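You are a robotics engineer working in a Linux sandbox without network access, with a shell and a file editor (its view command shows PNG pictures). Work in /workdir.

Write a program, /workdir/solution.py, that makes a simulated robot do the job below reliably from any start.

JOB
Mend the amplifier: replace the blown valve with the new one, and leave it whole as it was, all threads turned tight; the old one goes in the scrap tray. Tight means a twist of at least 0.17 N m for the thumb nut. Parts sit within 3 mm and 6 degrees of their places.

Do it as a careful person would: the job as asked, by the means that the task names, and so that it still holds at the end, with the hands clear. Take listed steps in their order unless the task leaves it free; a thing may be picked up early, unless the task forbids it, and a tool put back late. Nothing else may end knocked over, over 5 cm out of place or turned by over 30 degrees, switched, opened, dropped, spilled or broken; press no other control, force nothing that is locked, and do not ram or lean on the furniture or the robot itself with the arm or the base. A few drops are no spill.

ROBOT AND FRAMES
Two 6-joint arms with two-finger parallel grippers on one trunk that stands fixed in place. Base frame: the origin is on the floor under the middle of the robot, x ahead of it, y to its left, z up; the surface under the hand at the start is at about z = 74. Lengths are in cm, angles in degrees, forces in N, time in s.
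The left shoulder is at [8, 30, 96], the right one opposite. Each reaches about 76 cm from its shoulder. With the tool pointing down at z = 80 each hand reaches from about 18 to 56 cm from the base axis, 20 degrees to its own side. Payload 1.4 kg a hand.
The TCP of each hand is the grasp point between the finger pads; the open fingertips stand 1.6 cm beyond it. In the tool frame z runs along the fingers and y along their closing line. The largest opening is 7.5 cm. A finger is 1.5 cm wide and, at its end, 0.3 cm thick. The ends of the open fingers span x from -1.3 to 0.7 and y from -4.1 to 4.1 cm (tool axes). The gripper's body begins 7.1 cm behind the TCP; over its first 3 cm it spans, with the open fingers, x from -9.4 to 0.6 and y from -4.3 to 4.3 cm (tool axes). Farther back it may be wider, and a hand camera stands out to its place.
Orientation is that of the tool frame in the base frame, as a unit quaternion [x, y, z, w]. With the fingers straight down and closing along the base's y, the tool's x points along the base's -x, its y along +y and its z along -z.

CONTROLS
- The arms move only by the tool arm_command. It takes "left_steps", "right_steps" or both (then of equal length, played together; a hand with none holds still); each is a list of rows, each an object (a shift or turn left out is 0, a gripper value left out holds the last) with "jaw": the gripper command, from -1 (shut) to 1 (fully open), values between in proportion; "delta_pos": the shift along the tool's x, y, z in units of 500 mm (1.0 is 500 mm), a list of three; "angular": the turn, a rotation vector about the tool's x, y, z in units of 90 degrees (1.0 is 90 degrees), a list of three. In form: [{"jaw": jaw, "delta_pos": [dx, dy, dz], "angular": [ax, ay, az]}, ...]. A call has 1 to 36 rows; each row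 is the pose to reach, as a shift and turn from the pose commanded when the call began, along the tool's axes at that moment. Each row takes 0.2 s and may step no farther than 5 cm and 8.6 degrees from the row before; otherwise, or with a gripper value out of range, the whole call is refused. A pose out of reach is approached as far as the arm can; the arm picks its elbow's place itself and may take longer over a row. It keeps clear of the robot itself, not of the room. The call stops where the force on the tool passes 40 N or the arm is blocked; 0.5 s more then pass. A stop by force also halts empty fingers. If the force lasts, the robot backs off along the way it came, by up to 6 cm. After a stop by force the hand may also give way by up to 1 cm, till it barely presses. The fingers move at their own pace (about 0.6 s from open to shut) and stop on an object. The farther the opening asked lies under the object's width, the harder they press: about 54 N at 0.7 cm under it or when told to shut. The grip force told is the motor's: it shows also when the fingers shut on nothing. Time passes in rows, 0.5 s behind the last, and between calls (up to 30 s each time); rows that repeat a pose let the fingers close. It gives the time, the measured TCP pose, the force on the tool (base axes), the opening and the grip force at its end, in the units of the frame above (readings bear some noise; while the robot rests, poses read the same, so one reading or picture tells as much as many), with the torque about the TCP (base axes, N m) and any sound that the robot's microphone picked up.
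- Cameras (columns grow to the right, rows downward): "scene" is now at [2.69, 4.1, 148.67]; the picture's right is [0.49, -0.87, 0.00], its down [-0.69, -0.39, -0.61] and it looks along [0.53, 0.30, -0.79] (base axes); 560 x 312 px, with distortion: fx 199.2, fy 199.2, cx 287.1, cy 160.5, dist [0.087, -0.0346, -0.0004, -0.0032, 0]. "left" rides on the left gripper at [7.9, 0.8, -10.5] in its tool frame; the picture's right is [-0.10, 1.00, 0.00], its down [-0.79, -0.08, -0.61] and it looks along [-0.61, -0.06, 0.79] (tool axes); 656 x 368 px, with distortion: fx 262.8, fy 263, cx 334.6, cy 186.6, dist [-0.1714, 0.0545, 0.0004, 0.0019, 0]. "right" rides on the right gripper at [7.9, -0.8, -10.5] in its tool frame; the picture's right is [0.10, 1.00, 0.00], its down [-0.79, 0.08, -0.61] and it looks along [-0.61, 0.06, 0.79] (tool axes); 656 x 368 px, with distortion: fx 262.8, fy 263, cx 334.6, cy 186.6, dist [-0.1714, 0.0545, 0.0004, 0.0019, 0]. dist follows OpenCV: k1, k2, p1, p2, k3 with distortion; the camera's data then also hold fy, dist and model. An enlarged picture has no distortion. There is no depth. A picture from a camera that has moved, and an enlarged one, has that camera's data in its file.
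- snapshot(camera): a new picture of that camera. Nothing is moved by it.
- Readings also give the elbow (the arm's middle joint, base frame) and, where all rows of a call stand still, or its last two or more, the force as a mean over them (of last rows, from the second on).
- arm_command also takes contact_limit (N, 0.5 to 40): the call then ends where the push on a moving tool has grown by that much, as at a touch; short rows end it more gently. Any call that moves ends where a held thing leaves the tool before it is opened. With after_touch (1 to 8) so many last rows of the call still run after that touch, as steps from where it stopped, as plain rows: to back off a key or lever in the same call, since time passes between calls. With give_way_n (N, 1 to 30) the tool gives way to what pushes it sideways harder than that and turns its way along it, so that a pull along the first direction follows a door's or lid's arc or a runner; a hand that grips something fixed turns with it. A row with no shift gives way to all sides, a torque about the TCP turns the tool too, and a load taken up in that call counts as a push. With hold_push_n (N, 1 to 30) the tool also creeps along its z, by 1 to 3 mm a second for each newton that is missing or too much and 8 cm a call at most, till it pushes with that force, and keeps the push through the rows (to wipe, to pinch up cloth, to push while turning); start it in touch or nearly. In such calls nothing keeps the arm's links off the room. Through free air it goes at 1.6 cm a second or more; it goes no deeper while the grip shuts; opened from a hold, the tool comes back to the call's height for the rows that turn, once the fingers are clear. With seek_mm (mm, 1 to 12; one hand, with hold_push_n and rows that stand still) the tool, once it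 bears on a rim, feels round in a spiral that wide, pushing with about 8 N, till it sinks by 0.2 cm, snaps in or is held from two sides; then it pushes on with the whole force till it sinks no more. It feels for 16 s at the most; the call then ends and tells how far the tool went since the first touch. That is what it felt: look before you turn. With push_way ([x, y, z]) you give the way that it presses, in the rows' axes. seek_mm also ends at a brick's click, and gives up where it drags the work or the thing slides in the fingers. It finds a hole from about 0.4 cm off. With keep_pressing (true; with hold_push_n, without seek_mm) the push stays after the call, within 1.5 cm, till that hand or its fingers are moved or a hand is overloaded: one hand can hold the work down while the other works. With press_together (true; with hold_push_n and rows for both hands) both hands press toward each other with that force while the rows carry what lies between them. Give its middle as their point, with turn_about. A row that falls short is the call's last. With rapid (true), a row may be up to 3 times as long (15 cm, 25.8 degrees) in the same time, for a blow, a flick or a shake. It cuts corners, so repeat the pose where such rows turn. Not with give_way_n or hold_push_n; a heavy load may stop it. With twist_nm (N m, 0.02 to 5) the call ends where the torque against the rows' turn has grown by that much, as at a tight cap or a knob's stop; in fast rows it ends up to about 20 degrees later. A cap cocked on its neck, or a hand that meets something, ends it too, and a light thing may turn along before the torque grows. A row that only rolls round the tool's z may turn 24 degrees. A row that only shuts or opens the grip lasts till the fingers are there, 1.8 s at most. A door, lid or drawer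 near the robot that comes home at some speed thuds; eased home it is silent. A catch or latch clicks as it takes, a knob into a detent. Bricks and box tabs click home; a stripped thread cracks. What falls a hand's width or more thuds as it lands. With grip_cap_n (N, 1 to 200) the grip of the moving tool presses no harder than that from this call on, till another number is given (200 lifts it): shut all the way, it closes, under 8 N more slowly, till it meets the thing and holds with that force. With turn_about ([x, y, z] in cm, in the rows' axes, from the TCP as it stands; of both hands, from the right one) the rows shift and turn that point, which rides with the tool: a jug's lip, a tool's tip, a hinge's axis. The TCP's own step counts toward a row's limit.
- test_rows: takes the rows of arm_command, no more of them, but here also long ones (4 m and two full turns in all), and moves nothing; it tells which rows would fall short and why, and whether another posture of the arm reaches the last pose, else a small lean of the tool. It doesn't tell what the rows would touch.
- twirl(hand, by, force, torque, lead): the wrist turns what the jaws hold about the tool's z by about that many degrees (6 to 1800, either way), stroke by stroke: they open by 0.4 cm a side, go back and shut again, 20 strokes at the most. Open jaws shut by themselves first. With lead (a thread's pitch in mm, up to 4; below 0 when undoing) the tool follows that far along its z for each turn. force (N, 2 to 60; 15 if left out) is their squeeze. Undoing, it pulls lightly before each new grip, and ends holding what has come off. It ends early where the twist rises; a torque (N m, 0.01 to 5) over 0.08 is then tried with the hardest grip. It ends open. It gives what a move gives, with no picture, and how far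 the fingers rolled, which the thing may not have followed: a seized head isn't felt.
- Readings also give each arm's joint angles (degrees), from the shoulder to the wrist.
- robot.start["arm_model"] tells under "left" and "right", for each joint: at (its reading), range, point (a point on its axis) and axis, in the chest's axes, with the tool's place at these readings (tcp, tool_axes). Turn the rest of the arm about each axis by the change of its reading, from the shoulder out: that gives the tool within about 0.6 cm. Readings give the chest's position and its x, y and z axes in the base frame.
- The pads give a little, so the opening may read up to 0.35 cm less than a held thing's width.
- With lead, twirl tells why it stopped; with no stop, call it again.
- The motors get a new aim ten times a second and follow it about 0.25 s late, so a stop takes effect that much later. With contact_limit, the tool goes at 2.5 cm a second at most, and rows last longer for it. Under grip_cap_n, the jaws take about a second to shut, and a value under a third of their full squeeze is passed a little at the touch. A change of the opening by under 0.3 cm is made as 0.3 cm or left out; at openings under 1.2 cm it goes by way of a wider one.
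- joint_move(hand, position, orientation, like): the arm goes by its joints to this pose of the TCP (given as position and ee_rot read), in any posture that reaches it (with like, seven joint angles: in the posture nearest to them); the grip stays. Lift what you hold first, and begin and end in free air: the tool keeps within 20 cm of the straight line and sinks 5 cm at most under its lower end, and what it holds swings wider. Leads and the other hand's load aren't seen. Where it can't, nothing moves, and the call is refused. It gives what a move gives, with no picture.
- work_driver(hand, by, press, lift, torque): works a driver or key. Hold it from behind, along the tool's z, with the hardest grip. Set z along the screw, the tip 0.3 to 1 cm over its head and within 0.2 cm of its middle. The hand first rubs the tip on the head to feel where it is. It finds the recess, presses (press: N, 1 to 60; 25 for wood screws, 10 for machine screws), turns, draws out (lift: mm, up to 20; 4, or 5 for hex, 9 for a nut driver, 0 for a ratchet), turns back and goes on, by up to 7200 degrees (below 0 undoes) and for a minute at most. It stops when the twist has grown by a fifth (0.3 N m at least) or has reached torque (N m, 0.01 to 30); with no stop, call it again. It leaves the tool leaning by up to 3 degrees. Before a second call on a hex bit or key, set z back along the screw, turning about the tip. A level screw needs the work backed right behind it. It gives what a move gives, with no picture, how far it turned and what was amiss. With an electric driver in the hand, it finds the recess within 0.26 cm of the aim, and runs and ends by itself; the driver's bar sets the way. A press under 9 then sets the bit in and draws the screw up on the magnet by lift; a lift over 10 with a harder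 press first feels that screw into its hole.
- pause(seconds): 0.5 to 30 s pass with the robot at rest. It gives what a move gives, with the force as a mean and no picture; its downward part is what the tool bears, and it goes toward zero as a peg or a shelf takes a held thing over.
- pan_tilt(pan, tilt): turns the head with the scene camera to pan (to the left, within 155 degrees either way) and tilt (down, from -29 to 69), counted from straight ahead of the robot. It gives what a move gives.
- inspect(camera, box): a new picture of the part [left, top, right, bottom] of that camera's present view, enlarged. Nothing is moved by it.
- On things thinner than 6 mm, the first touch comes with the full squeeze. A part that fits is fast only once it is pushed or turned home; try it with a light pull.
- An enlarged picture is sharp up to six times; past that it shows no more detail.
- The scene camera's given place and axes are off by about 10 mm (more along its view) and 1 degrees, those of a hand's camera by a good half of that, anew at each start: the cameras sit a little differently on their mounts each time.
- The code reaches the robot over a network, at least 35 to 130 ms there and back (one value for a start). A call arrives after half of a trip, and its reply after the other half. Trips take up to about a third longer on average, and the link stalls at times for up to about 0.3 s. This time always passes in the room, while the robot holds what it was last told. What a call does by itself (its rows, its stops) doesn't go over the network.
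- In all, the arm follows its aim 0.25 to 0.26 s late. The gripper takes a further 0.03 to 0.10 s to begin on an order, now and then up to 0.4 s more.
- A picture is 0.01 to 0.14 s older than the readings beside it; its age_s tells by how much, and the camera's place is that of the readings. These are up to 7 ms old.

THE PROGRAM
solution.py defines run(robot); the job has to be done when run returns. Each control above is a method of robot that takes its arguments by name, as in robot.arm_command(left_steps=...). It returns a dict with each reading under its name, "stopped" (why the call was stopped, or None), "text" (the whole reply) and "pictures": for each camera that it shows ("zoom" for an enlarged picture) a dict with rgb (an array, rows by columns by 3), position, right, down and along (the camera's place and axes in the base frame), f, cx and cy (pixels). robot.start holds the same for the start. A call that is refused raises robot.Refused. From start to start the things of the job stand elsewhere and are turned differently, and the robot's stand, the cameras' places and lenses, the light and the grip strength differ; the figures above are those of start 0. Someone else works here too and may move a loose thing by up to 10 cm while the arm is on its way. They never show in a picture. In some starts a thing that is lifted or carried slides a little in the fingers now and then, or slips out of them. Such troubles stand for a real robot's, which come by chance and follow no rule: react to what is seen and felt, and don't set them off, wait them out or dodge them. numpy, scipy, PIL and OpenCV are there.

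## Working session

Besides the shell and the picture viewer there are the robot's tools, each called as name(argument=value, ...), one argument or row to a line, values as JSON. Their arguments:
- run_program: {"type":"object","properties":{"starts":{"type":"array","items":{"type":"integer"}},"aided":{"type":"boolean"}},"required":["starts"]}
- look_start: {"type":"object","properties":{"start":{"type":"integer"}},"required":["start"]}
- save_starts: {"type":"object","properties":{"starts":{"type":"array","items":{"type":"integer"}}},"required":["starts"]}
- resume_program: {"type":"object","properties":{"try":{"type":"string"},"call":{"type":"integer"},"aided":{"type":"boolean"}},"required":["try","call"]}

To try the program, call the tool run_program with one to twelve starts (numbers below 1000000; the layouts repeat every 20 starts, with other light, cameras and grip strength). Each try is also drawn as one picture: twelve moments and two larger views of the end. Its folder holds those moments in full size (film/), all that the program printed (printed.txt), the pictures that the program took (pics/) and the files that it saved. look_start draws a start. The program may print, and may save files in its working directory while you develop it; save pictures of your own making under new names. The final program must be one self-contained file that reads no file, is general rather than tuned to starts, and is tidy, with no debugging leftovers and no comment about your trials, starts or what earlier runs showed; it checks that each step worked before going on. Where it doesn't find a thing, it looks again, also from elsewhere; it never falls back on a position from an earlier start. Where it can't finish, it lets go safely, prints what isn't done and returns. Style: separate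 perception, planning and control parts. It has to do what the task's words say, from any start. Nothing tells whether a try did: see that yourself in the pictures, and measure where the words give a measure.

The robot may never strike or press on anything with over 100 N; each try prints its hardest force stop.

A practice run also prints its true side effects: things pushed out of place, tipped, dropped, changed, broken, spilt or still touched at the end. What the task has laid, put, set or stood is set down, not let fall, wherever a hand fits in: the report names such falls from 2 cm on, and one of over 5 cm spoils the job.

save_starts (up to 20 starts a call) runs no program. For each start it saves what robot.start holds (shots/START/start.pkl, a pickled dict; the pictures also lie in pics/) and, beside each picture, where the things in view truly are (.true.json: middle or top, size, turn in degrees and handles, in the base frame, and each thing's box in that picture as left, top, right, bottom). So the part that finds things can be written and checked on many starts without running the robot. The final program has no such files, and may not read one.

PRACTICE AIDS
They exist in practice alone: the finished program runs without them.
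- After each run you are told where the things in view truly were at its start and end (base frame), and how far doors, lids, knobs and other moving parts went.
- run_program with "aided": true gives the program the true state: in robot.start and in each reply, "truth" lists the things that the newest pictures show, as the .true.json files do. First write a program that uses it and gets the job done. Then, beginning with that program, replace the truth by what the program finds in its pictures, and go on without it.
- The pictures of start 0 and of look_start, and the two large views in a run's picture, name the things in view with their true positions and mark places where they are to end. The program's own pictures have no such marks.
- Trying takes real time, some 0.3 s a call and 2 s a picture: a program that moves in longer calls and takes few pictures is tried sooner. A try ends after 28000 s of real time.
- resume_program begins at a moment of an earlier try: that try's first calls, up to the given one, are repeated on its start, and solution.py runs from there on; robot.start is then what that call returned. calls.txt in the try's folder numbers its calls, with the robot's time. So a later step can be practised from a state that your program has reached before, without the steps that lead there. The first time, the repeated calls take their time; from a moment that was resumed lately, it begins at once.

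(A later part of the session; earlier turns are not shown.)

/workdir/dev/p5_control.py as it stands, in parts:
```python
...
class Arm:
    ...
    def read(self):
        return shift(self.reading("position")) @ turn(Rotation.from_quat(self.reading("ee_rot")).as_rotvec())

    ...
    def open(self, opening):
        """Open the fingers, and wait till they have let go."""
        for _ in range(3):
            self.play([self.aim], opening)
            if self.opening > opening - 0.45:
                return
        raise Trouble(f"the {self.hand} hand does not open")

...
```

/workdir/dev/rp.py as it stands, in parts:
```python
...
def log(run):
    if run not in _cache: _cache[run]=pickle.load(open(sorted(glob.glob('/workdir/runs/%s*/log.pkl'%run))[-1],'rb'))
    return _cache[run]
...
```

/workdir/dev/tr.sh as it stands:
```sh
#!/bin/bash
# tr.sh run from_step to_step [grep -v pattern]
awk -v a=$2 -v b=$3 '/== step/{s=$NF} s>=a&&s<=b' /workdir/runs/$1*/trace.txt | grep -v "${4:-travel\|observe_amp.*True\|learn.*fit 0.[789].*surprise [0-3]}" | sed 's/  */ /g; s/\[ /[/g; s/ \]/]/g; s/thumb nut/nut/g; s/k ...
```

```bash
cd /workdir/dev; W=200 ./tr.sh 040_start136 12 13 | head -90; cat rp.py; cat hooks.py | head -150
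```

```text
 551 880.8 == step 12
 551 880.8 fit_nut(nut)
 551 880.8 bring(nut, ., l0)
 551 880.8 transfer(nut, .) -> l0 cost 0.1 
 551 880.8 grasp(nut, l0, @[33.9 47. 74.])
 553 884.6 fit_resting(view553, nut, @[33.9 47. 74.], 0.60, 4) -> fit 0.97/231 
 553 884.6 sight(nut, left) -> nut at [34.09 47.36 74.62] err [-0.61 -0.14 0.02] tilt 0.2/0 
 557 887.5 fit_resting(view557, nut, @[34.1 47.4 74.], 0.60, 4) -> fit 0.85/223 
 557 887.5 seems_moved(left, nut) -> False nut at [34.09 47.36 74.62] err [-0.61 -0.14 0.02] tilt 0.2/0 
 562 893.2 close 30 width 2.32 grip 27.3
 562 893.2 -> True nut at [34.09 47.36 74.62] err [-0.61 -0.04 -0.08] tilt 0.2/0 
 562 893.2 lift(left, nut)
 563 895.2 !! stopped: stopped in row 5 (left hand): the held thing left the tool; the commanded pose is now the measured one
 563 895.2 !! TROUBLE the left arm was stopped (stopped in row 5 (left hand): the held thing left the tool; the commanded pose is now the measured one)
 563 895.2 raise_clear nut 4.5 lags []
 563 895.2 recover(nut)
 563 895.2 back_off()
 571 902.0 find_on_seat(scene, nut) -> nut at [33.64 47.01 76.76] err [-0.56 -0.09 2.16] tilt 0.6/0 
 571 902.0 survey((amplifier), (nut))
 575 903.4 find_on_seat(scene, nut) -> nut at [33.64 47.01 76.76] err [-0.56 -0.09 2.16] tilt 0.6/0 
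 578 907.2 find_near(left, nut, @[33.6 46.7 74.]) -> nut at [33.23 46.73 74.67] err [-0.97 -0.37 0.07] tilt 0.0/0 
 578 907.2 look_closely(nut) -> nut at [33.23 46.73 74.67] err [-0.97 -0.37 0.07] tilt 0.0/0 
 578 907.2 find_near(scene, nut, @[33.5 46.6 74.]) -> nut at [33.23 46.73 74.67] err [-0.97 -0.37 0.07] tilt 0.0/0 
 578 907.2 find_in(view574, nut) -> nut at [33.23 46.73 74.67] err [-0.97 -0.37 0.07] tilt 0.0/0 
 582 911.0 fit_nut(nut)
 582 911.0 bring(nut, ., l0)
 582 911.0 transfer(nut, .) -> l0 cost 0.1 
 582 911.0 grasp(nut, l0, @[33.2 46.7 74.])
 584 914.2 fit_resting(view584, nut, @[33.2 46.7 74.], 0.60, 4) -> fit 0.96/226 
 584 914.2 sight(nut, left) -> nut at [33.6 46.89 74.6] err [-0.6 -0.21 0.] tilt 0.2/0 
 587 916.3 fit_resting(view587, nut, @[33.6 46.9 74.], 0.60, 4) -> fit 0.86/225 
 587 916.3 seems_moved(left, nut) -> False nut at [33.6 46.89 74.6] err [-0.6 -0.21 0.] tilt 0.2/0 
 590 920.3 close 30 width 2.32 grip 25.6
 590 920.3 -> True nut at [33.6 46.89 74.6] err [-0.6 -0.21 -0.1] tilt 0.2/0 
 590 920.3 lift(left, nut)
 592 923.0 raise_clear nut 4.5 lags [0.43 0.37]
 592 923.0 -> nut at [33.49 46.78 78.73] err [-0.61 -0.22 0.03] tilt 0.6/1 
 592 923.0 transfer(nut, .) -> l0 cost 3.1 
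 592 923.0 strokes(nut, l0) -> (l0,335,550) 
 592 923.0 mate(left, nut, @[40.5 36. 90.], 0.60)
 595 927.0 fit_gripped(view595, nut, 0.25, 2.50) -> fit 0.96/219 
 595 927.0 sight_load(left, nut) -> nut at [40.14 35.95 94.38] err [-0.56 -0.45 0.08] tilt 1.5/2 
 598 931.5 lower (1.70,2.30) -> [0.05 0.02 1.66] F [-0.5 0.2 0.7] [([41.1, 36.4, 92.2], 0)]
 602 936.7 lower (0.00,0.95) -> [0.01 0.05 0.64] F [2.1 0. 3.9] [([41.1, 36.4, 91.2], 0)]
 603 937.5 -> nut at [40.51 36.01 91.21] err [-0.59 -0.39 0.01] tilt 0.0/0 
 603 937.5 screw_down(.)
 604 940.1 stroke (335,15) off [0.15 -0.01 0.27] w 2.32 tz 0.12 [(91.2, 83.0, 0)] h 0.57
 609 949.9 stroke (335,30) off [0.2 -0.1 0.05] w 2.32 tz 0.11 [(91.2, -131.0, 0)] h 0.51
 613 959.2 stroke (335,30) off [-0.1 0.07 -0.1] w 2.32 tz 0.15 [(91.1, 14.0, 0)] h 0.45
 617 968.1 stroke (335,30) off [-0.05 -0.09 -0.18] w 2.32 tz 0.12 [(91.0, 158.0, 0)] h 0.39
 620 977.1 stroke (335,30) off [0.02 0.04 -0.04] w 2.32 tz 0.15 [(91.0, -58.0, 0)] h 0.33
 623 984.5 stroke (335,30) off [-0.06 0.01 -0.06] w 2.32 tz 0.09 [(90.9, 87.0, 0)] h 0.27
 628 994.3 stroke (335,30) off [0.15 -0.25 -0.03] w 2.32 tz 0.12 [(90.9, -129.0, 0)] h 0.21
 632 1002.9 stroke (335,30) off [-0.02 -0.01 0.01] w 2.32 tz 0.16 [(90.8, 15.0, 0)] h 0.15
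 635 1010.6 stroke (335,30) off [-0.09 -0.02 0.01] w 2.32 tz 0.11 [(90.7, 159.0, 0)] h 0.09
 639 1020.6 stroke (335,30) off [0.06 -0.03 0.01] w 2.32 tz 0.14 [(90.7, -58.0, 0)] h 0.03
 643 1029.6 !! stopped: stopped in row 9 (left hand): the torque grew by the amount asked; the commanded pose is now the measured one
 643 1029.6 stroke (335,30) off [-0.07 -0.03 -0.02] w 2.32 tz -0.15 [(90.6, 166.0, 0)] h 0.02
 648 1034.5 close 200 width 2.39 grip 58.9
 649 1039.0 !! stopped: stopped in row 12 (left hand): the torque grew by the amount asked; the commanded pose is now the measured one
 649 1039.0 stroke (412.50,200) off [-0.11 -0.07 0.03] w 2.28 tz -0.06 [(90.6, 130.0, 0)] h 0.01
 649 1039.0 is_tight() -> True 
 654 1044.0 close 200 width 2.39 grip 59.4
 655 1047.4 !! stopped: stopped in row 11 (left hand): the torque grew by the amount asked; the commanded pose is now the measured one
 655 1047.4 stroke (412.50,200) off [-0.1 -0.11 0.05] w 2.28 tz -0.18 [(90.6, 111.0, 0)] h 0.01
 655 1047.4 is_tight() -> True 
 660 1052.2 close 200 width 2.32 grip 59.5
 661 1053.7 !! stopped: stopped in row 5 (left hand): the torque grew by the amount asked; the commanded pose is now the measured one
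 661 1053.7 stroke (412.50,200) off [-0.18 -0.16 0.03] w 2.28 tz -0.17 [(90.6, 111.0, 0)] h 0.02
 661 1053.7 is_tight() -> True 
 664 1057.0 release(left, nut, amplifier) -> nut at [40.45 36.04 90.63] err [-0.65 -0.36 0.03] tilt 0.0/0 
 664 1057.0 == step 13
 664 1057.0 finish(None)
"""replay helper: J=at(run,n) -> Repair object in the state of picture n (table from step states); view(n)"""
import sys,pickle,glob,os,time
sys.path.insert(0,'/workdir/dev'); import mk
exec(mk.source()); exec(open('/workdir/dev/dbg.py').read())
_h=open('/workdir/dev/hooks.py').read(); exec('def everything'+_h.split('def everything')[1].split('RESUME, LAST')[0])
class Fake:
    class Refused(Exception): pass
    def __init__(s,r): s.start=dict(r,pictures={})
_cache={}
def log(run):
    if run not in _cache: _cache[run]=pickle.load(open(sorted(glob.glob('/workdir/runs/%s*/log.pkl'%run))[-1],'rb'))
    return _cache[run]
def at(run,n):
    L,V,S=log(run); v=[x for x in V if x['n']<=n][-1]; J=Repair(Rig(Fake(v['readings'])))
    st=[s for s in S.values() if s[1]<=n and 'heights' in s[2]['table']]; d=dict(v['state']); d['table']=max(st,key=lambda s:s[1])[2]['table'] if st else None
    d['uncluttered']=max(st,key=lambda s:s[1])[2].get('uncluttered') if st else None
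    set_state(J,d)
    w=View(dict(rgb=cv2.imdecode(v['jpg'],1),f=v['f'],cx=v['centre'][0]+.5,cy=v['centre'][1]+.5,position=[0,0,0],along=[0,0,1],right=[1,0,0]),v['pose']); w.reported=v['reported']; w.camera=v['camera']; w.joints=v['joints']; w.n=v['n']; w.truth=v['truth']
    return J,w
def shown(J,w,things=None,**k):
    W=J.world; things=W.present() if things is None else things
    return overlay(w,[(t.pose,t.solids) for t in things],W.own_bodies(w)+[(t.pose,t.solids) for t in W.present() if t not in things],text=str(w.n),**k)


# ---- development hooks ----
import base64, pickle, sys, time, traceback, zlib
np.set_printoptions(precision=2, suppress=True, linewidth=190)
LOG, VIEWS, DEPTH, JOB = [], [], [0], []
TRACE = []
def note(*a):
    t = JOB[0].rig.readings.get('time_s', 0)
    TRACE.append('%4d %6.1f ' % (len(LOG) + BASE[0], t) + '  ' * DEPTH[0] + ' '.join(map(str, a)))
    with open('trace.txt', 'a') as f: f.write(TRACE[-1] + '\n')
BASE = [0]
_call = Rig.call
def _logged(self, name, **k):
    r = _call(self, name, **k)
    LOG.append((name, k, {a: b for a, b in r.items() if a != 'pictures'}))
    if r.get('stopped'): note('!! stopped:', r['stopped'])
    if 'out of reach' in r.get('text', ''): note('!! OUT OF REACH', [l for l in r['text'].split('\n') if 'out of reach' in l][0][50:200])
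    if r.get('heard'): note('heard', r['heard'])
    return r
Rig.call = _logged
_pic = Rig.picture
def _logpic(self, camera, *a, **k):
    v = _pic(self, camera, *a, **k); v.n = len(LOG) + BASE[0]
    W = JOB[0].world
    VIEWS.append(dict(n=v.n, jpg=cv2.imencode('.png', v.rgb.astype(np.uint8))[1], f=v.f, centre=v.centre, pose=v.pose.copy(), reported=v.reported, camera=camera, joints=v.joints,
        tools={h: a.pose for h, a in self.arms.items()}, openings={h: a.opening for h, a in self.arms.items()}, amp=self.calibration.amplifier, mount=dict(self.calibration.mount),
        truth=LOG[-1][2].get('truth'), state=get_state(JOB[0], False), readings={a: b for a, b in self.readings.items() if a not in ('pictures', 'truth', 'text', 'arm_model')}))
    return v
Rig.picture = _logpic
def tw(T):
    t = to_twist(T); return np.r_[t[:3], np.degrees(t[3:])]
def truth_of(name):
    for _, _, r in LOG[:-3:-1]:
        found = [t for t in r.get('truth') or [] if t['name'] == name and 'centre' in t]
        if found: return found
    return []
MID = {'thumb nut': 0.65, 'guard cage': 6.3, 'keeper bar': 0.4, 'valve shield': 4.4, 'blown valve': 4.0, 'new valve': 4.0, 'scrap tray': 1.5, 'valve stand': 0.9}
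def versus(thing):
    if thing is None or thing.name not in MID or thing.offset is None or (thing.carrier is not None and not JOB[0].world.chassis.known): return ''
    mine = apply(thing.pose, (0, 0, MID[thing.name])); ts = truth_of(thing.name)
    if not ts: return '%s at %s' % (thing.name, mine)
    t = min(ts, key=lambda t: np.linalg.norm(mine - t['centre']))
    return '%s at %s err %s tilt %.1f/%s' % (thing.name, mine, mine - t['centre'], angle_between(thing.pose[:3, 2], UP), t.get('tilt'))
def brief(x):
    if isinstance(x, Thing): return x.name
    if isinstance(x, Arm): return x.hand
    if isinstance(x, Hold): return '%s%d' % (x.hand[0], x.grasp)
    if isinstance(x, Transfer): return '>'.join(map(brief, x.holds)) + ' cost %.1f' % x.cost
    if isinstance(x, Rescue): return '%s cost %.0f open %.1f pinch %s tilt %.0f' % (x.hand, x.cost, x.opening, apply(x.grasp, PINCH), angle_between(x.tool[:3, 2], -UP))
    if isinstance(x, Fit): return 'fit %.2f/%.0f' % (x.support, x.amount)
    if isinstance(x, View): return 'view%d' % x.n
    if isinstance(x, np.ndarray) and x.shape == (4, 4): return '@%s' % np.round(x[:3, 3], 1)
    if isinstance(x, (tuple, list)): return '(' + ','.join(map(brief, x[:4])) + ')'
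    if isinstance(x, (float, np.floating)): return '%.2f' % x
    if isinstance(x, (int, str, bool, np.integer, np.bool_, type(None), np.ndarray)): return str(x)
    return '.'
def traced(cls, name, enter=True, check=False):
    if not hasattr(cls, name): return
    f = getattr(cls, name)
    def g(self, *a, **k):
        head = name + '(' + ', '.join(map(brief, a)) + ')'; t0 = time.process_time()
        if enter: note(head)
        DEPTH[0] += 1
        try: r = f(self, *a, **k)
        finally: DEPTH[0] -= 1
        thing = next((x for x in a if isinstance(x, Thing)), None); cpu = time.process_time() - t0
        if not enter or check: note('  ->' if enter else head + ' ->', brief(r) if r is not None or not check else '', versus(thing) if check else '', 'cpu %.1f' % cpu if cpu > 1.5 and not enter else '')
        return r
    setattr(cls, name, g)
for n in 'wake prepare take_off stand_up scrap fit_part fit_nut finish recover back_off give_up calibrate survey unscrew bring hand_over press_home check_seated screw_down'.split(): traced(Repair, n)
for n in 'grasp lift set_down mate rescue roll_nearer'.split(): traced(Repair, n, True, True)
for n in 'sight sight_load release find_on_seat find_in find_near look_closely seems_moved'.split(): traced(Repair, n, False, True)
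for n in 'travel'.split(): traced(Repair, n, False)
_learn = Calibration.learn
def _learned(self, view, fit):
    note('learn', view.camera, brief(fit), 'surprise %.1f' % self.surprise(view, fit)[2]); _learn(self, view, fit)
Calibration.learn = _learned
for n in 'observe_amplifier relearn_arm fit_fingers fit_resting fit_gripped fit_seated tray_is_filled'.split(): traced(World, n, False)
for n in 'transfer strokes pressing allot_spots rescue'.split(): traced(Planner, n, False)
for n in 'is_tight comes_off'.split(): traced(Wrench, n, False)
traced(HoleSearch, 'missed', False)
def _fitting(name):
    f = getattr(Fitting, name)
    def g(self, *a):
        f(self, *a); note(name, brief(a), '->', np.r_[self.place()[0], self.place()[1]], 'F', self.arm.reading('contact_force'), [(t['centre'], t['tilt']) for t in truth_of(self.part.name) if np.linalg.norm(self.part.middle() - t['centre']) < 4])
    setattr(Fitting, name, g)
for n in ('wiggle', 'lower'): _fitting(n)
_rc = Repair.raise_clear
def _raised(self, arm, thing, tool, height):
    lags = []; move = arm.move
    def m(pose, **k): move(pose, **k); lags.append(pose[2, 3] - arm.pose[2, 3])
    arm.move = m
    try: _rc(self, arm, thing, tool, height)
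    finally: del arm.move; note('raise_clear', thing.name, height, 'lags', np.array(lags))
Repair.raise_clear = _raised
_close = Arm.close
def _closed(self, force):
    _close(self, force); note('close', force, 'width %.2f grip %.1f' % (self.opening, self.reading('gripper_force')))
Arm.close = _closed
_push = Arm.push
def _pushed(self, pose, point, force):
    _push(self, pose, point, force); note('push', force, 'moved', tw(inverse(pose) @ self.pose)[3:], self.pose[:3, 3] - pose[:3, 3], 'F', self.reading('contact_force'))
Arm.push = _pushed
_stroke = Wrench.stroke
def _stroked(self, *a, **k):
    e = apply(self.arm.pose, PINCH) - apply(self.tool(), PINCH)
    r = _stroke(self, *a, **k); note('stroke', brief(a), 'off', e, 'w %.2f tz %.2f' % (self.arm.opening, self.arm.reading('torque')[2]), [(t['centre'][2], t['yaw'], t['tilt']) for t in truth_of('thumb nut') if np.linalg.norm(self.nut.middle() - t['centre']) < 3], 'h %.2f' % self.height); return r
Wrench.stroke = _stroked
_bias = Repair.learn_bias
def _biased(self, arm, part):
    _bias(self, arm, part); note('bias', tw(part.bias), versus(part))
Repair.learn_bias = _biased
_init = Trouble.__init__
def _troubled(self, *a):
    _init(self, *a); note('!! TROUBLE', *a)
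Trouble.__init__ = _troubled
def everything(W): return [W.chassis, *W.covers, W.old_valve, W.new_valve, W.tray, W.stand]
def get_state(J, table=True):
    W, g = J.world, J.rig; T = everything(W)
    def who(c): return c.hand if isinstance(c, Arm) else 'chassis' if c is W.chassis else None if c is None else 'cal'
    import copy
    return dict(cal=copy.deepcopy(g.calibration.__dict__), aims={h: (a.aim, a.droop) for h, a in g.arms.items()},
        things=[({k: v for k, v in t.__dict__.items() if k in ('known', 'offset', 'grasp', 'bias')}, who(t.carrier), t in W.things) for t in T],
        cage=int(W.cage.handling is CAGE_HANDLINGS[1]), uncluttered=W.uncluttered.copy() if table else None, spots={T.index(t): p for t, p in J.planner.spots.items()}, holds={T.index(t): (h.hand, int(h.grasp)) for t, h in J.holds.items()},
        table={k: getattr(W.table, k).astype(np.uint8) for k in ('bare', 'beyond', 'tops', 'bound', 'heights', 'inland') if hasattr(W.table, k)} if table else None,
        lenses={k: {a: (b if a != 'rgb' else b.shape) for a, b in v.items()} for k, v in g.lenses.items()})
def set_state(J, d):
    W, g = J.world, J.rig; T = everything(W); g.calibration.__dict__.update(d['cal'])
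    for h, a in g.arms.items(): a.aim, a.droop = d['aims'][h]
    for t, (v, c, present) in zip(T, d['things']):
        t.__dict__.update(v); t.carrier = {'chassis': W.chassis, 'cal': g.calibration, None: None, **g.arms}[c]
    W.things = [t for t, x in zip(T, d['things']) if x[2]]
    J.planner.spots = {T[i]: p for i, p in d['spots'].items()}; J.holds = {T[i]: Hold(*h) for i, h in d['holds'].items()}
    g.lenses = {k: {a: (b if a != 'rgb' else np.zeros(b, np.uint8)) for a, b in v.items()} for k, v in d['lenses'].items()}
    W.cage.handling = CAGE_HANDLINGS[d.get('cage', 0)]
    if d.get('uncluttered') is not None: W.uncluttered = d['uncluttered']
    if d['table']:
        for k, v in d['table'].items(): setattr(W.table, k, v.astype(bool if k in ('bare', 'beyond') else float))
        if 'heights' in d['table']:
            empty = W.table.heights[..., None] <= np.arange(W.table.distances.shape[2])
            if not empty.all(): W.table.distances = ndimage.distance_transform_edt(empty, (0.5, 0.5, 1))
RESUME, LAST, PATIENCE = None, 99, 99
class Enough(Exception): pass
def run(robot):
    if RESUME: robot.start.setdefault('pictures', {})
    J = Repair(Rig(robot)); JOB.append(J); first = 0; STATES = {}
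    if RESUME:
        first, BASE[0], d = pickle.loads(zlib.decompress(base64.b64decode(RESUME))); set_state(J, d)
    def wrapped(i, step):
```

```bash
cd /workdir/dev; cat > t.py <<'E'
exec(open('/workdir/dev/rp.py').read())
L,V,S=log('040_start136')
for n in list(range(352,370))+list(range(382,400))+list(range(412,424)):
    name,k,r=L[n-1]
    t=[x for x in r.get('truth') or [] if x['name']=='keeper bar']
    print(n,name,len(k.get('left_steps',[])),t[0]['centre'] if t else None,t[0].get('yaw') if t else None,t[0].get('tilt') if t else None, r['left_contact_force'], r['left_torque'])
print([ {a:b for a,b in x.items() if a!='box'} for x in L[360][2]['truth'] if x['name'] in('keeper bar','valve amplifier','valve shield')])
E
OMP_NUM_THREADS=1 python3 t.py; cat x_bar.py
```

```text
VAR = dict(v=0, k=0, w=0)
def _wig(self, height, size):
    v = VAR['v']; k = VAR['k']; final = size == 0.3
    if not final: VAR['k'] += 1; VAR['w'] += 1
    spin = 3 * size
    if v == 0 or final or not self.guided and k == 0 and v == 1: k = 0
    if v and not final:
        size = min(1.0, 0.5 + 0.25 * k) if self.place()[1] < 2.6 else size
        spin = (3 if v == 1 else 5) * size
        if v == 2: height += 0.25
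    angles = np.radians(144 * np.arange(10) + 50 * k)
    tools = [self.tool(height, size * np.array([np.cos(a), np.sin(a)]), spin * ((n + k) % 3 - 1)) for n, a in enumerate(angles)] + [self.tool(height)]
    self.arm.play([self.arm.aim_for(tool) for tool in tools for _ in range(2)])
    note('wig', v, '%.2f' % size, np.r_[self.place()[0], self.place()[1]])
Fitting.wiggle = _wig
_mate = Repair.mate
def _mated(self, arm, part, pose, bottom=0.0):
    if part is not self.world.bar: return _mate(self, arm, part, pose, bottom)
    res = {0: [], 1: [], 2: []}
    for i in range(12):
        VAR.update(v=i % 3, k=0, w=0); offset = part.offset.copy()
        try: _mate(self, arm, part, pose, bottom); res[i % 3].append(VAR['w'])
        except Trouble: res[i % 3].append(-1)
        part.carrier, part.offset = arm, offset; arm.droop = np.zeros(6)
        self.raise_clear(arm, part, arm.pose, 6)
        arm.move(shift(np.random.default_rng(i).normal(0, 1.5, 3) * [1, 1, 0] + [0, 0, 3]) @ arm.pose)
    print(res); raise Enough()
Repair.mate = _matedTraceback (most recent call last):
  File "/workdir/dev/t.py", line 6, in <module>
    print(n,name,len(k.get('left_steps',[])),t[0]['centre'] if t else None,t[0].get('yaw') if t else None,t[0].get('tilt') if t else None, r['left_contact_force'], r['left_torque'])
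                                                                                                                                           ~^^^^^^^^^^^^^^^^^^^^^^
KeyError: 'left_contact_force'
```

```bash
cd /workdir/dev; sed -i "s/r\['left_contact_force'\], r\['left_torque'\]/r.get('left_contact_force'), r.get('left_torque')/" t.py; OMP_NUM_THREADS=1 python3 t.py
```

```text
352 inspect 0 [43.2, 30.0, 93.6] -72.0 1 None None
353 arm_command 1 [43.2, 30.0, 93.6] -71.0 1 [-1.7, -0.4, -0.4] [0.0, -0.03, -0.02]
354 arm_command 4 [43.3, 30.0, 92.6] -71.0 1 [1.0, -0.6, 0.3] [0.0, 0.04, -0.01]
355 inspect 0 [43.3, 30.0, 92.6] -71.0 1 None None
356 arm_command 3 [43.2, 30.0, 92.9] -71.0 1 [-0.6, 0.2, -1.5] [0.01, -0.02, -0.07]
357 arm_command 4 [43.2, 30.0, 92.1] -71.0 1 [0.4, 0.8, 1.0] [0.02, 0.05, -0.04]
358 arm_command 3 [43.3, 30.0, 90.9] -71.0 1 [-0.1, 1.5, 0.9] [0.02, 0.04, -0.06]
359 arm_command 5 [43.3, 29.9, 90.4] -71.0 0 [3.0, 2.8, 7.9] [0.27, 0.16, -0.05]
360 arm_command 22 [43.4, 29.9, 90.4] -71.0 1 [-2.6, 1.7, 2.6] [-0.12, -0.14, -0.14]
361 arm_command 3 [43.3, 29.9, 90.9] -71.0 0 [-4.9, 0.0, -2.4] [-0.05, -0.1, -0.09]
362 arm_command 7 [43.3, 29.9, 90.4] -71.0 0 [-0.3, 1.5, 7.0] [0.2, 0.08, 0.0]
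363 arm_command 4 [43.3, 29.9, 91.1] -71.0 0 [-3.9, -0.5, -0.7] [-0.03, -0.06, 0.02]
364 arm_command 7 [43.3, 29.9, 90.4] -71.0 0 [2.4, 2.4, 7.2] [0.26, 0.18, -0.02]
365 arm_command 22 [43.3, 29.9, 90.4] -71.0 1 [-3.7, 0.8, 1.4] [-0.15, -0.14, -0.11]
366 arm_command 3 [43.3, 29.9, 91.1] -71.0 0 [-1.9, -0.5, -0.8] [-0.06, -0.05, -0.06]
367 arm_command 7 [43.3, 29.9, 90.4] -71.0 0 [1.7, 1.6, 7.0] [0.19, 0.09, -0.02]
368 arm_command 4 [43.3, 29.9, 90.9] -71.0 0 [-1.8, 0.0, -0.8] [-0.08, -0.03, -0.06]
369 arm_command 7 [43.3, 29.9, 90.4] -71.0 0 [2.0, 2.2, 8.4] [0.18, 0.11, -0.01]
382 inspect 0 [43.3, 30.2, 93.6] -71.0 1 None None
383 arm_command 1 [43.3, 30.1, 93.5] -71.0 1 [-3.9, -1.5, -2.1] [0.08, -0.08, -0.02]
384 arm_command 4 [43.2, 30.0, 92.4] -71.0 1 [-0.5, 1.2, 0.4] [0.03, 0.03, 0.0]
385 inspect 0 [43.2, 30.0, 92.4] -71.0 1 None None
386 arm_command 3 [43.4, 29.9, 93.1] -71.0 1 [-2.3, 0.4, -1.4] [0.02, -0.09, -0.03]
387 arm_command 4 [43.4, 29.9, 92.2] -71.0 1 [-0.1, -1.1, 0.4] [0.02, 0.04, 0.03]
388 arm_command 3 [43.2, 29.9, 90.8] -71.0 1 [2.4, 0.3, 0.9] [0.01, 0.08, -0.02]
389 arm_command 5 [43.3, 29.9, 90.4] -71.0 0 [0.9, 1.4, 6.9] [0.25, 0.17, 0.03]
390 arm_command 22 [43.3, 29.9, 90.4] -71.0 1 [0.5, 0.9, 3.9] [0.05, 0.08, -0.04]
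391 arm_command 3 [43.3, 29.9, 90.8] -71.0 0 [-2.3, -1.7, -4.9] [-0.02, -0.12, 0.08]
392 arm_command 7 [43.3, 29.9, 90.4] -71.0 0 [3.3, 2.5, 4.9] [0.06, -0.03, -0.21]
393 arm_command 4 [43.4, 29.9, 91.0] -71.0 0 [-3.1, 0.3, -1.1] [-0.08, -0.05, -0.04]
394 arm_command 7 [43.4, 29.9, 90.4] -71.0 0 [-0.1, 1.6, 6.8] [0.13, 0.08, -0.07]
395 arm_command 22 [43.3, 29.9, 90.4] -71.0 1 [-3.6, 0.1, 0.8] [-0.16, -0.09, -0.01]
396 arm_command 3 [43.3, 29.9, 91.1] -71.0 1 [-2.6, 0.2, -1.8] [-0.09, -0.06, -0.02]
397 arm_command 7 [43.4, 29.9, 90.4] -71.0 1 [1.1, 1.4, 7.6] [0.25, 0.03, -0.01]
398 arm_command 4 [43.4, 29.9, 91.0] -71.0 0 [-2.5, -0.5, -0.9] [-0.03, -0.08, -0.05]
399 arm_command 7 [43.4, 29.9, 90.4] -71.0 0 [1.5, 2.0, 7.2] [0.24, 0.16, -0.01]
412 inspect 0 [43.3, 30.1, 93.8] -71.0 1 None None
413 arm_command 1 [43.3, 30.0, 93.8] -71.0 1 [-3.2, -1.8, -3.0] [0.01, -0.11, 0.01]
414 arm_command 3 [43.2, 30.0, 92.6] -71.0 1 [-2.3, -0.9, -0.2] [0.01, 0.02, -0.02]
415 inspect 0 [43.2, 30.0, 92.6] -71.0 1 None None
416 arm_command 3 [43.4, 30.0, 93.2] -71.0 1 [-1.8, 0.2, -2.0] [0.04, -0.05, -0.05]
417 arm_command 4 [43.3, 30.0, 92.3] -71.0 1 [-0.4, 0.7, 0.5] [-0.04, 0.01, -0.01]
418 arm_command 3 [43.2, 30.0, 91.0] -71.0 1 [-0.4, 0.6, 1.4] [-0.04, 0.04, -0.01]
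419 arm_command 5 [43.3, 30.0, 89.6] -71.0 1 [-0.5, 0.0, 0.3] [-0.07, 0.08, 0.04]
420 arm_command 5 [43.3, 30.0, 88.6] -71.0 1 [-0.3, 0.9, 3.0] [0.03, 0.03, 0.0]
421 arm_command 22 [43.3, 29.9, 88.6] -71.0 1 [-1.5, 1.8, 3.4] [-0.02, -0.01, 0.0]
422 arm_command 2 [43.3, 29.9, 88.6] -71.0 1 [0.9, -0.3, -0.2] [-0.01, 0.01, 0.02]
423 arm_command 1 [43.3, 29.9, 88.6] -71.0 1 [0.8, 1.0, -0.1] [-0.01, -0.02, 0.02]
[{'name': 'valve amplifier', 'centre': [46.9, 31.2, 82.6], 'size': [24.0, 15.6, 17.3], 'yaw': -71.0, 'tilt': 0, 'foot_top_z': [74.0, 91.3]}, {'name': 'keeper bar', 'centre': [43.3, 29.9, 90.9], 'size': [15.2, 1.8, 0.8], 'yaw': -71.0, 'tilt': 0, 'foot_top_z': [90.4, 91.3]}, {'name': 'valve shield', 'centre': [43.3, 30.0, 83.8], 'size': [4.1, 4.1, 8.8], 'yaw': -71.0, 'tilt': 0, 'foot_top_z': [79.4, 88.2]}]
```

```bash
cd /workdir/dev; grep -n -B8 -A14 "left the tool" ../runs/038_start122/trace.txt | cut -c1-190 | head -90
```

```text
209- 222  346.9       heard pop
210- 222  346.9       close 30 width 4.00 grip 28.1
211- 222  346.9       -> True valve shield at [45.71 19.97 83.8 ] err [-1.09  0.37 -0.  ] tilt 0.0/0 
212- 223  346.9       learn left fit 0.92/448 surprise 1.5
213- 223  346.9     observe_amplifier(view223) -> True  
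214- 224  346.9     fit_gripped(view224, valve shield, 0.25, 2.50) -> fit 0.88/176  
215- 224  346.9     bias [-0.01 -0.01  0.01 -0.05  0.05  0.02] valve shield at [45.7  19.95 83.8 ] err [-1.1   0.35 -0.  ] tilt 0.0/0
216- 224  346.9     lift(left, valve shield)
217: 229  353.4       !! stopped: stopped in row 3 (left hand): the held thing left the tool; the commanded pose is now the measured one
218: 229  353.4       !! TROUBLE the left arm was stopped (stopped in row 3 (left hand): the held thing left the tool; the commanded pose is now the measured one)
219- 229  353.4       raise_clear valve shield 13.0 lags [0.75 0.68]
220- 229  353.4 recover(valve shield)
221- 229  353.4   back_off()
222: 230  354.2     !! stopped: stopped in row 1 (left hand): the held thing left the tool; the commanded pose is now the measured one
223: 230  354.2     !! TROUBLE the left arm was stopped (stopped in row 1 (left hand): the held thing left the tool; the commanded pose is now the measured one)
224- 230  354.2 recover(valve shield)
225- 230  354.2   back_off()
226- 234  359.6     travel(left, @[ 23.2  54.6 102. ]) -> None  
227- 239  361.4     fit_seated(view239, valve shield) -> fit 0.99/105  
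228- 239  361.4   find_on_seat(scene, valve shield) ->  valve shield at [45.7  19.95 83.8 ] err [-1.1   0.35 -0.1 ] tilt 0.0/0 
229- 239  361.4   survey((amplifier), ())
230- 243  362.6       learn scene fit 0.92/456 surprise 0.4
231- 243  362.6     observe_amplifier(view243) -> True  
232- 247  364.0     fit_seated(view247, valve shield) -> fit 0.99/105  
233- 247  364.0   find_on_seat(scene, valve shield) ->  valve shield at [45.71 19.95 83.8 ] err [-1.09  0.35 -0.1 ] tilt 0.0/0 
234- 247  364.0 take_off(valve shield)
235- 247  364.0     transfer(new valve, ., (thumb nut,thumb nut,guard cage,keeper bar)) -> r16 cost 29.4  
236- 247  364.0   allot_spots() -> None  
237- 247  364.0   bring(valve shield, .)
--
494- 527  744.5       close 30 width 2.32 grip 29.7
495- 527  744.5       -> True thumb nut at [36.7   2.   74.68] err [-1.2   0.2  -0.02] tilt 0.3/0 
496- 527  744.5     lift(left, thumb nut)
497- 529  747.1       raise_clear thumb nut 4.5 lags [0.36 0.49]
498- 529  747.1       ->  thumb nut at [36.68  2.24 78.69] err [-1.12  0.24  0.09] tilt 0.6/1 
499- 529  747.1     transfer(thumb nut, .) -> l0 cost 3.4  
500- 529  747.1   strokes(thumb nut, l0) -> (l0,330,545)  
501- 529  747.1   mate(left, thumb nut, @[44.5 13.3 90. ], 0.60)
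502: 530  749.4       !! stopped: stopped in row 4 (left hand): the held thing left the tool; the commanded pose is now the measured one
503: 530  749.4       !! TROUBLE the left arm was stopped (stopped in row 4 (left hand): the held thing left the tool; the commanded pose is now the measured one)
504- 530  749.4 recover(thumb nut)
505- 530  749.4   back_off()
506- 534  755.9     travel(left, @[ 23.2  54.6 102. ]) -> None  
507- 538  757.7   find_on_seat(scene, thumb nut) ->  thumb nut at [39.63  2.4  85.25] err [ 8.53  1.2  10.05] tilt 3.7/90 
508- 538  757.7   survey((amplifier), (thumb nut))
509- 542  758.9       learn scene fit 0.89/622 surprise 1.1
510- 542  758.9     observe_amplifier(view542) -> True  
511- 542  758.9       find_on_seat(scene, thumb nut) ->  thumb nut at [39.63  2.4  85.25] err [ 8.53  1.2  10.05] tilt 3.7/90 
512- 543  758.9       find_near(scene, thumb nut, @[55.3 -7.  75.8]) ->  thumb nut at [39.63  2.4  85.25] err [ 8.53  1.2  10.05] tilt 3.7/90 
513- 544  758.9       find_near(scene, thumb nut, @[55.4 -7.  75.8]) ->  thumb nut at [39.63  2.4  85.25] err [ 8.53  1.2  10.05] tilt 3.7/90 
514- 544  758.9     find_in(view541, thumb nut) ->  thumb nut at [39.63  2.4  85.25] err [ 8.53  1.2  10.05] tilt 3.7/90 
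515- 547  760.6 fit_nut(thumb nut)
516- 547  760.6   bring(thumb nut, ., l0)
517- 547  760.6     survey((amplifier,thumb nut))
```

```bash
cd /workdir/dev; cat p6_world.py
```

```text
# =============================================================================
# Perception: the things of the job and where they are
# =============================================================================

PINCH, FINGERTIP = np.array([-0.1, 0.0, 0.9]), np.array([0.1, 0.0, 1.45])


def standing(period):
    """The ways to stand for a thing that looks the same after turning by `period`."""
    return turn_z(np.arange(0, period, 15.0))


def lying(middle, height, tilt):
    """The ways to lie for a round thing, with its middle over the origin."""
    return standing(360) @ shift(0, 0, height) @ turn_y(tilt) @ shift(0, 0, -middle)


def fit_outline(view, likeness, solids, poses, reach, loyalty=0.0):
    """Slide a small body level, by `reach` at most, till pixels of its colour fill its outline and no more.

    Of several poses, the first is kept unless another has more support by `loyalty`.
    """
    cell, half, middle = 0.06, 3.3, apply(poses[0], bounding_ball(solids)[0])
    pattern, ground = (view.project(table_grid(middle, size, cell, middle[2]))[0] for size in (half, half + reach))
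    seen, fits = sample(likeness, ground), []
    for pose in poses:
        outline = view.outline(pose, solids)
        inside = sample(outline, pattern) > 0.5
        ring = ndimage.binary_dilation(inside, iterations=7) & ~inside
        template = inside / max(inside.sum(), 1) - ring / max(ring.sum(), 1)
        scores = cv2.matchTemplate(seen, np.float32(template), cv2.TM_CCORR)
        slide = cell * (np.array(np.unravel_index(scores.argmax(), scores.shape)) - len(scores) // 2)
        fits.append(Fit(shift(*slide, 0) @ pose, support=scores.max(), amount=np.sqrt(outline.sum())))
    return max(fits, key=lambda fit: fit.support + loyalty * (fit is fits[0]))


def face_shades(view, pose, radii):
    """Brightness along circles on the face of a nut that a view shows, and how squarely it shows the top."""
    facing, angles = unit(apply(inverse(pose), view.pose[:3, 3]))[2], np.linspace(0, 2 * np.pi, 48, endpoint=False)
    x, y = np.outer(radii, np.cos(angles)), np.outer(radii, np.sin(angles))
    pixels, depth = view.project(apply(pose, np.dstack([x, y, 0 * x + NUT_HEIGHT * (facing > 0)])))
    return np.log(view.colours(pixels, round(max(0.7, 0.02 * view.f / depth.mean()), 1)).mean(-1) + 20), facing


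def hole_contrast(view, pose):
    """How well the rim of a nut's hole shows where a pose has it."""
    (inner, outer, face), _ = face_shades(view, pose, (0.24, 0.44, 0.6))
    return np.median(np.abs(inner - outer) - np.abs(outer - face))


def right_way_round(view, pose):
    """A nut's pose, turned over if need be. The face that shows is plain unless it bears the collar."""
    over, radii = shift(0, 0, NUT_HEIGHT + COLLAR) @ turn_y(180), np.linspace(0.42, 0.98, 15)
    facing = face_shades(view, pose, radii)[1]
    if abs(facing) < 0.42:
        return pose
    top_shown = pose if facing > 0 else pose @ over
    shade = face_shades(view, top_shown, radii)[0]
    roughness = np.abs(shade[4:] + shade[:-4] - 2 * shade[2:-2]).max(0).mean()
    return top_shown if roughness < 0.15 else top_shown @ over


class Thing:
    """A thing of the job. It stands at `offset` from its carrier, or else in the base frame.

    It looks the same after a spin by `period`. `seat` is its place on the amplifier, `grasp` the
    number of its latest grasp among those of its `handling`, and `bias` the error, in the tool's
    frame, of its fit when it is in a hand. A fit with more support than `sure` leaves no doubt.
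    """

    def __init__(self, name, solids, period, attitudes=None, seat=None, bulk=None, sure=0.62):
        self.name, self.solids, self.seat, self.sure = name, solids, seat, sure
        self.attitudes = standing(period) if attitudes is None else attitudes
        self.spins = turn_z(np.arange(0, 360, period))
        self.bulk, self.balls = bulk or solids, cover(solids)
        self.slopes = np.unique(np.rint(angle_between(self.attitudes[:, :3, 2], UP)))
        self.known, self.carrier, self.offset = False, None, None
        self.handling, self.grasp, self.bias = None, None, np.eye(4)

    @property
    def pose(self):
        return self.offset if self.carrier is None else self.carrier.pose @ self.offset

    def middle(self, pose=None):
        return apply(self.pose if pose is None else pose, bounding_ball(self.solids)[0])

    def bottom(self, pose):
        return apply(pose, corners_of(self.solids))[:, 2].min()

    def floor(self, pose):
        """The height of what bears it."""
        return self.bottom(pose) if self.bottom(pose) > TABLE + 1.5 else TABLE

    def ways_to_rest(self):
        """Its attitudes, in groups of the same slope."""
        return [self.attitudes[np.abs(angle_between(self.attitudes[:, :3, 2], UP) - slope) < 1] for slope in self.slopes]

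    def stands_on_table(self):
        return self.known and self.pose[2, 2] > 0.9 and self.floor(self.pose) == TABLE

    def lies_askew(self, pose):
        """Whether it leans on something, or has come to rest above the table."""
        return np.abs(self.slopes - angle_between(pose[:3, 2], UP)).min() > 8 or self.floor(pose) > TABLE

    def shown_in(self, view):
        return view.without_glare() if self.solids is NUT else view

    def put(self, pose, carrier=None):
        self.known, self.carrier = True, carrier
        self.offset = pose if carrier is None else inverse(carrier.pose) @ pose

    def found_at(self, pose):
        """Take the pose, among those that look alike, that is turned least from the last one."""
        poses = pose @ self.spins
        alike = [1] if self.offset is None else np.einsum("nij,ij->n", poses[:, :3, :3], self.pose[:3, :3])
        self.put(poses[np.argmax(alike)])

    def come_to_rest(self):
        """Tip into the nearest of the ways to rest on a table."""
        axis, middle = self.pose[:3, 2], self.middle()
        tips = self.slopes - angle_between(axis, UP)
        tip = turn(np.radians(tips[np.abs(tips).argmin()]) * unit(np.cross(UP, axis)))
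        self.put(shift(middle) @ tip @ shift(-middle) @ self.pose)

    def lose(self):
        self.put(self.pose)
        self.known = False


class World:
    """What is believed about the table, and how pictures correct it."""

    def __init__(self, calibration, arms):
        self.calibration, self.arms, self.table = calibration, arms, TableMap()
        self.uncluttered = self.table.explained
        socket, valve_attitudes = shift(0, 0, DECK + 0.1), lying(4, 1.5, 92)
        nut_attitudes = np.vstack([standing(1), lying(0.7, NUT_RADIUS, 90), [shift(0, 0, NUT_HEIGHT) @ turn_y(180)]])
        shield_attitudes = np.vstack([standing(1), lying(4.4, 2.04, 90)])
        self.chassis = Thing("amplifier", CHASSIS, 360)
        self.nuts = [Thing("thumb nut", NUT, 5, nut_attitudes, shift(x, 0, DECK + CAGE_HEIGHT))
                     for x in (-STUD_X, STUD_X)]
        self.cage = Thing("guard cage", CAGE, 180, seat=shift(0, 0, DECK), bulk=CAGE_BULK)
        self.bar = Thing("keeper bar", BAR, 180, seat=shift(0, 0, DECK + SHIELD_HEIGHT), sure=0.7)
        self.shield = Thing("valve shield", SHIELD, 5, shield_attitudes, shift(0, 0, DECK))
        self.old_valve = Thing("blown valve", valve_solids("brown"), 5, valve_attitudes, socket, sure=0.73)
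        self.new_valve = Thing("new valve", valve_solids("black"), 5, valve_attitudes, socket, sure=0.73)
        self.tray = Thing("scrap tray", TRAY, 180, bulk=TRAY_BULK)
        self.stand = Thing("valve stand", STAND, 180)
        self.covers = [*self.nuts, self.cage, self.bar, self.shield]
        self.things = [self.chassis, *self.covers, self.old_valve, self.new_valve, self.tray, self.stand]
        self.chassis.carrier, self.chassis.offset = calibration, np.eye(4)
        for part in (*self.covers, self.old_valve):
            part.carrier, part.offset = self.chassis, part.seat

    def load(self, arm):
        return next((thing for thing in self.things if thing.carrier is arm), None)

    def fitted(self, part):
        return part.carrier is self.chassis

    def present(self):
        return [thing for thing in self.things if (self.chassis if self.fitted(thing) else thing).known]

    def shape(self, thing):
        """A thing's solids with those of the parts fitted to it."""
        return thing.solids + [solid.shifted(part.offset[:3, 3])
                               for part in self.things if part.carrier is thing for solid in part.solids]

    def arm_body(self, arm):
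        return np.eye(4), [Balls(*arm_balls(arm.hand, arm.true_joints, arm.opening))]

    def own_bodies(self, view):
        """The robot as a view shows it."""
        return [(np.eye(4), TRUNK)] + [(arm.pose, finger_solids(arm.opening)) if hand == view.camera
                                       else self.arm_body(arm) for hand, arm in self.arms.items()]

    def surroundings(self, view, thing):
        return self.own_bodies(view) + [(other.pose, other.solids) for other in self.present()
                                        if other is not thing and other.carrier is not thing]

    def map_table(self, view):
        colour, self.table = self.table.colour_in(view), TableMap()
        resting = [(thing.pose, thing.solids) for thing in self.present()]
        self.table.update(view, colour, resting, self.own_bodies(view))
        self.uncluttered = self.uncluttered | self.table.explained

    def fit_fingers(self, view, before=None):
        """Fit the fingers in their own camera's view, going on from an earlier fit."""
        view.pose = CAMERA_MOUNT[view.camera]
        pose, doubt = np.eye(4), spread(view.pose, (0.4, 0.4, 0.7), 0.4)
        if before:
            pose, doubt = before.pose, 2 * before.covariance + 0.003 * doubt
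        return fit_body([view], pose, finger_solids(self.arms[view.camera].opening), doubt, spacing=4)

    def observe_amplifier(self, view):
        """Learn from a picture of the amplifier. Returns False if it is not to be seen where it should be."""
        calibration, shape, others = self.calibration, self.shape(self.chassis), self.surroundings(view, self.chassis)
        calibration.loosen_amplifier(0.02, 0.05)
        doubt = 2 * calibration.amplifier_doubt(view) + spread(view.pose, 0.1, 0.3)
        fit = fit_body([view], calibration.amplifier, shape, doubt, others)
        if fit.support < 0.8:
            again = fit_body([view], fit.pose, shape, doubt / 4, others)
            fit = again if again.support > fit.support + 0.05 else fit
        if fit.support < 0.6 or fit.amount < 40 or calibration.surprise(view, fit)[2] > 6.5:
            return False
        calibration.learn(view, fit)
        view.pose = calibration.true_camera(view.camera, view.reported, view.joints)
        return True

    def relearn_arm(self, view):
        """Learn an arm's errors afresh, if its camera's picture shows the amplifier."""
        before = self.calibration.covariance.copy()
        self.calibration.loosen_arm(view.camera)
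        if self.observe_amplifier(view):
            return True
        self.calibration.covariance = before
        return False

    def brassiness(self, view, nut):
        """How much each pixel looks like the brass of a nut, with the other nut left out."""
        rgb = view.without_glare().blurred(1.0) / self.table.colour_in(view)
        brass = np.clip(5 * (rgb[..., 1] - rgb[..., 2]) / (rgb[..., 1] + rgb[..., 2] + 0.1) - 0.5, 0, 1)
        for other in self.present():
            if other in self.nuts and other is not nut:
                brass[view.outline(other.pose, [Cylinder(0, 0, NUT_RADIUS + 0.15, 0, NUT_HEIGHT + 0.1, "brass")])] = 0
        return brass

    def fit_resting(self, view, thing, guess, distance, angle):
        """Fit a thing that may have slid and turned on the table by about so much."""
        if thing in self.nuts and guess[2, 2] < 0.9:
            middle = thing.middle(guess)
            poses = shift(middle) @ turn_z(angle * np.r_[0:7, -6:0]) @ shift(-middle) @ guess
            return fit_outline(view, self.brassiness(view, thing), NUT, poses, 3 * distance, loyalty=0.02)
        rise, tilt = (distance, angle) if thing not in self.nuts and thing.lies_askew(guess) else (0.05, 0.3)
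        freedom = spread(shift(thing.middle(guess)), (distance, distance, rise), (tilt, tilt, angle))
        fit = fit_body([thing.shown_in(view)], guess, self.shape(thing), self.calibration.camera_doubt(view) + freedom,
                       self.surroundings(view, thing), spacing=5)
        if thing is not self.chassis:
            # The distance told by its size is about as doubtful as the height of the table.
            ray, sunk = thing.middle(fit.pose) - view.pose[:3, 3], thing.floor(guess) - thing.bottom(fit.pose)
            fit.pose = shift(0.4 * sunk * ray[2] * ray / (ray @ ray)) @ fit.pose
        return fit

    def fit_gripped(self, view, thing, distance, angle):
        """Fit a thing that may have slid and swung between the fingers by about so much."""
        tool = self.arms[view.camera].pose
        freedom = spread(tool @ shift(PINCH), (distance, 0.04, distance), (0.4, angle, 0.4))
        bias = tool @ thing.bias @ inverse(tool)
        fit = fit_body([thing.shown_in(view)], bias @ thing.pose, thing.solids, freedom,
                       self.surroundings(view, thing), spacing=5)
        fit.pose = inverse(bias) @ fit.pose
        return fit

    def fit_seated(self, view, part):
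        """Fit a part that should be sitting on its seat."""
        pose = self.chassis.pose @ part.seat
        freedom = spread(shift(part.middle(pose)), (0.12, 0.12, 0.5), (1.5, 1.5, 1.5))
        return fit_body([view], pose, part.solids, freedom, self.surroundings(view, part), spacing=5)

    def near_seat(self, part, pose, distance):
        return np.linalg.norm(part.middle(pose) - part.middle(self.chassis.pose @ part.seat)) < distance

    def tray_is_filled(self, view):
        """Whether something covers a part of the tray's floor."""
        x, y = combinations(np.linspace(-5.5, 5.5, 34), np.linspace(-4, 4, 25))
        pixels, depth = view.project(apply(self.tray.pose, np.column_stack([x, y, 0 * x + TRAY_FLOOR])))
        seen = view.contains(pixels) & (view.cast(pixels, self.own_bodies(view))[0] > depth)
        return (warmth(view.colours(pixels[None])[0][seen]) > -0.08).sum() > 20

    def resting_points(self, view, pixel):
        """Where the middle of a nut that shows at a pixel can be: over the table, or on top of something."""
        points = [view.on_plane(pixel, TABLE + 0.7)]
        for thing in self.present():
            for solid in thing.bulk:
                point = view.on_plane(pixel, apply(thing.pose, solid.corners)[:, 2].max() + 0.7)
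                if solid.distance(apply(inverse(thing.pose), [point - 0.7 * UP]))[0] < 0.2:
                    points.append(point)
        return [point for point in points if self.table.lookup(self.uncluttered & (self.table.inland > 0), point, False)]

    def nut_guesses(self, view, nut):
        """Places where a view shows a bit of brass that belongs to nothing else."""
        brass = self.brassiness(view, nut) > 0.8
        stats, pixels = cv2.connectedComponentsWithStats(brass.astype(np.uint8))[2:]
        pixels, sizes = pixels[1:], np.sqrt(stats[1:, cv2.CC_STAT_AREA]) / view.f
        hidden_from, found = view.cast(pixels, self.surroundings(view, nut))[0], []
        for pixel, size, limit in zip(pixels[sizes > 0.005], sizes[sizes > 0.005], hidden_from[sizes > 0.005]):
            for point in self.resting_points(view, pixel):
                depth = view.project(point)[1]
                if depth < limit and 0.6 < size * depth < 3.4:
                    doubt = 0.1 * np.linalg.norm(point - nut.middle()) + abs(size * depth - 2)
                    found.append((doubt, shift(point - 0.7 * UP)))
        return [pose for _, pose in sorted(found, key=lambda hit: hit[0])[:4]]

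    def guesses(self, view, thing):
        """Where in a view a lost thing may be, the likeliest first."""
        if thing in self.nuts:
            return self.nut_guesses(view, thing)
        found = scan(view, self.table, self.shape(thing), thing.attitudes, self.surroundings(view, thing), 4)
        if thing is not self.chassis and thing.offset is not None:
            found.sort(key=lambda hit: 0.003 * np.linalg.norm(thing.middle(hit[1]) - thing.middle()) - hit[0])
        return [pose for score, pose in found if score > 0.1]

    def recognise_nut(self, view, nut, guess, radius):
        brass, floor, fits = self.brassiness(view, nut), nut.floor(guess), []
        found = fit_outline(view, brass, NUT, shift(*nut.middle(guess)[:2], floor) @ nut.attitudes, radius)
        for attitudes in nut.ways_to_rest() if found.support > 0.5 else ():
            poses = shift(*nut.middle(found.pose)[:2], floor) @ np.concatenate([attitudes, turn_z(7.5) @ attitudes])
            pose = right_way_round(view, fit_outline(view, brass, NUT, poses, 1.2).pose)
            fits.append(fit_outline(view, brass, NUT, [raised(pose, floor - nut.bottom(pose))], 0.6))
        best = max(fits, key=lambda fit: fit.support + np.clip(hole_contrast(view, fit.pose), 0, 0.2), default=found)
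        return best.pose if best.support > 0.6 else None

    def recognise(self, view, thing, guess, radius):
        """The pose of a thing that a view shows within `radius` of a guess, if it does."""
        if thing in self.nuts:
            return self.recognise_nut(view, thing, guess, radius)
        near = guess[:3, 3] if thing is self.chassis else thing.middle(guess)
        others, fits = self.surroundings(view, thing), []
        for attitudes in thing.ways_to_rest():
            count = 2 if attitudes[0, 2, 2] < 0.7 else 1
            found = search(view, self.table, self.shape(thing), attitudes, near, radius, others, count)
            fits += [self.fit_resting(view, thing, guess, 0.8, 8) for score, guess in found if score > 0.15]
        best = max(fits, key=lambda fit: fit.support, default=None)
        return best.pose if best and best.support > thing.sure else None
```

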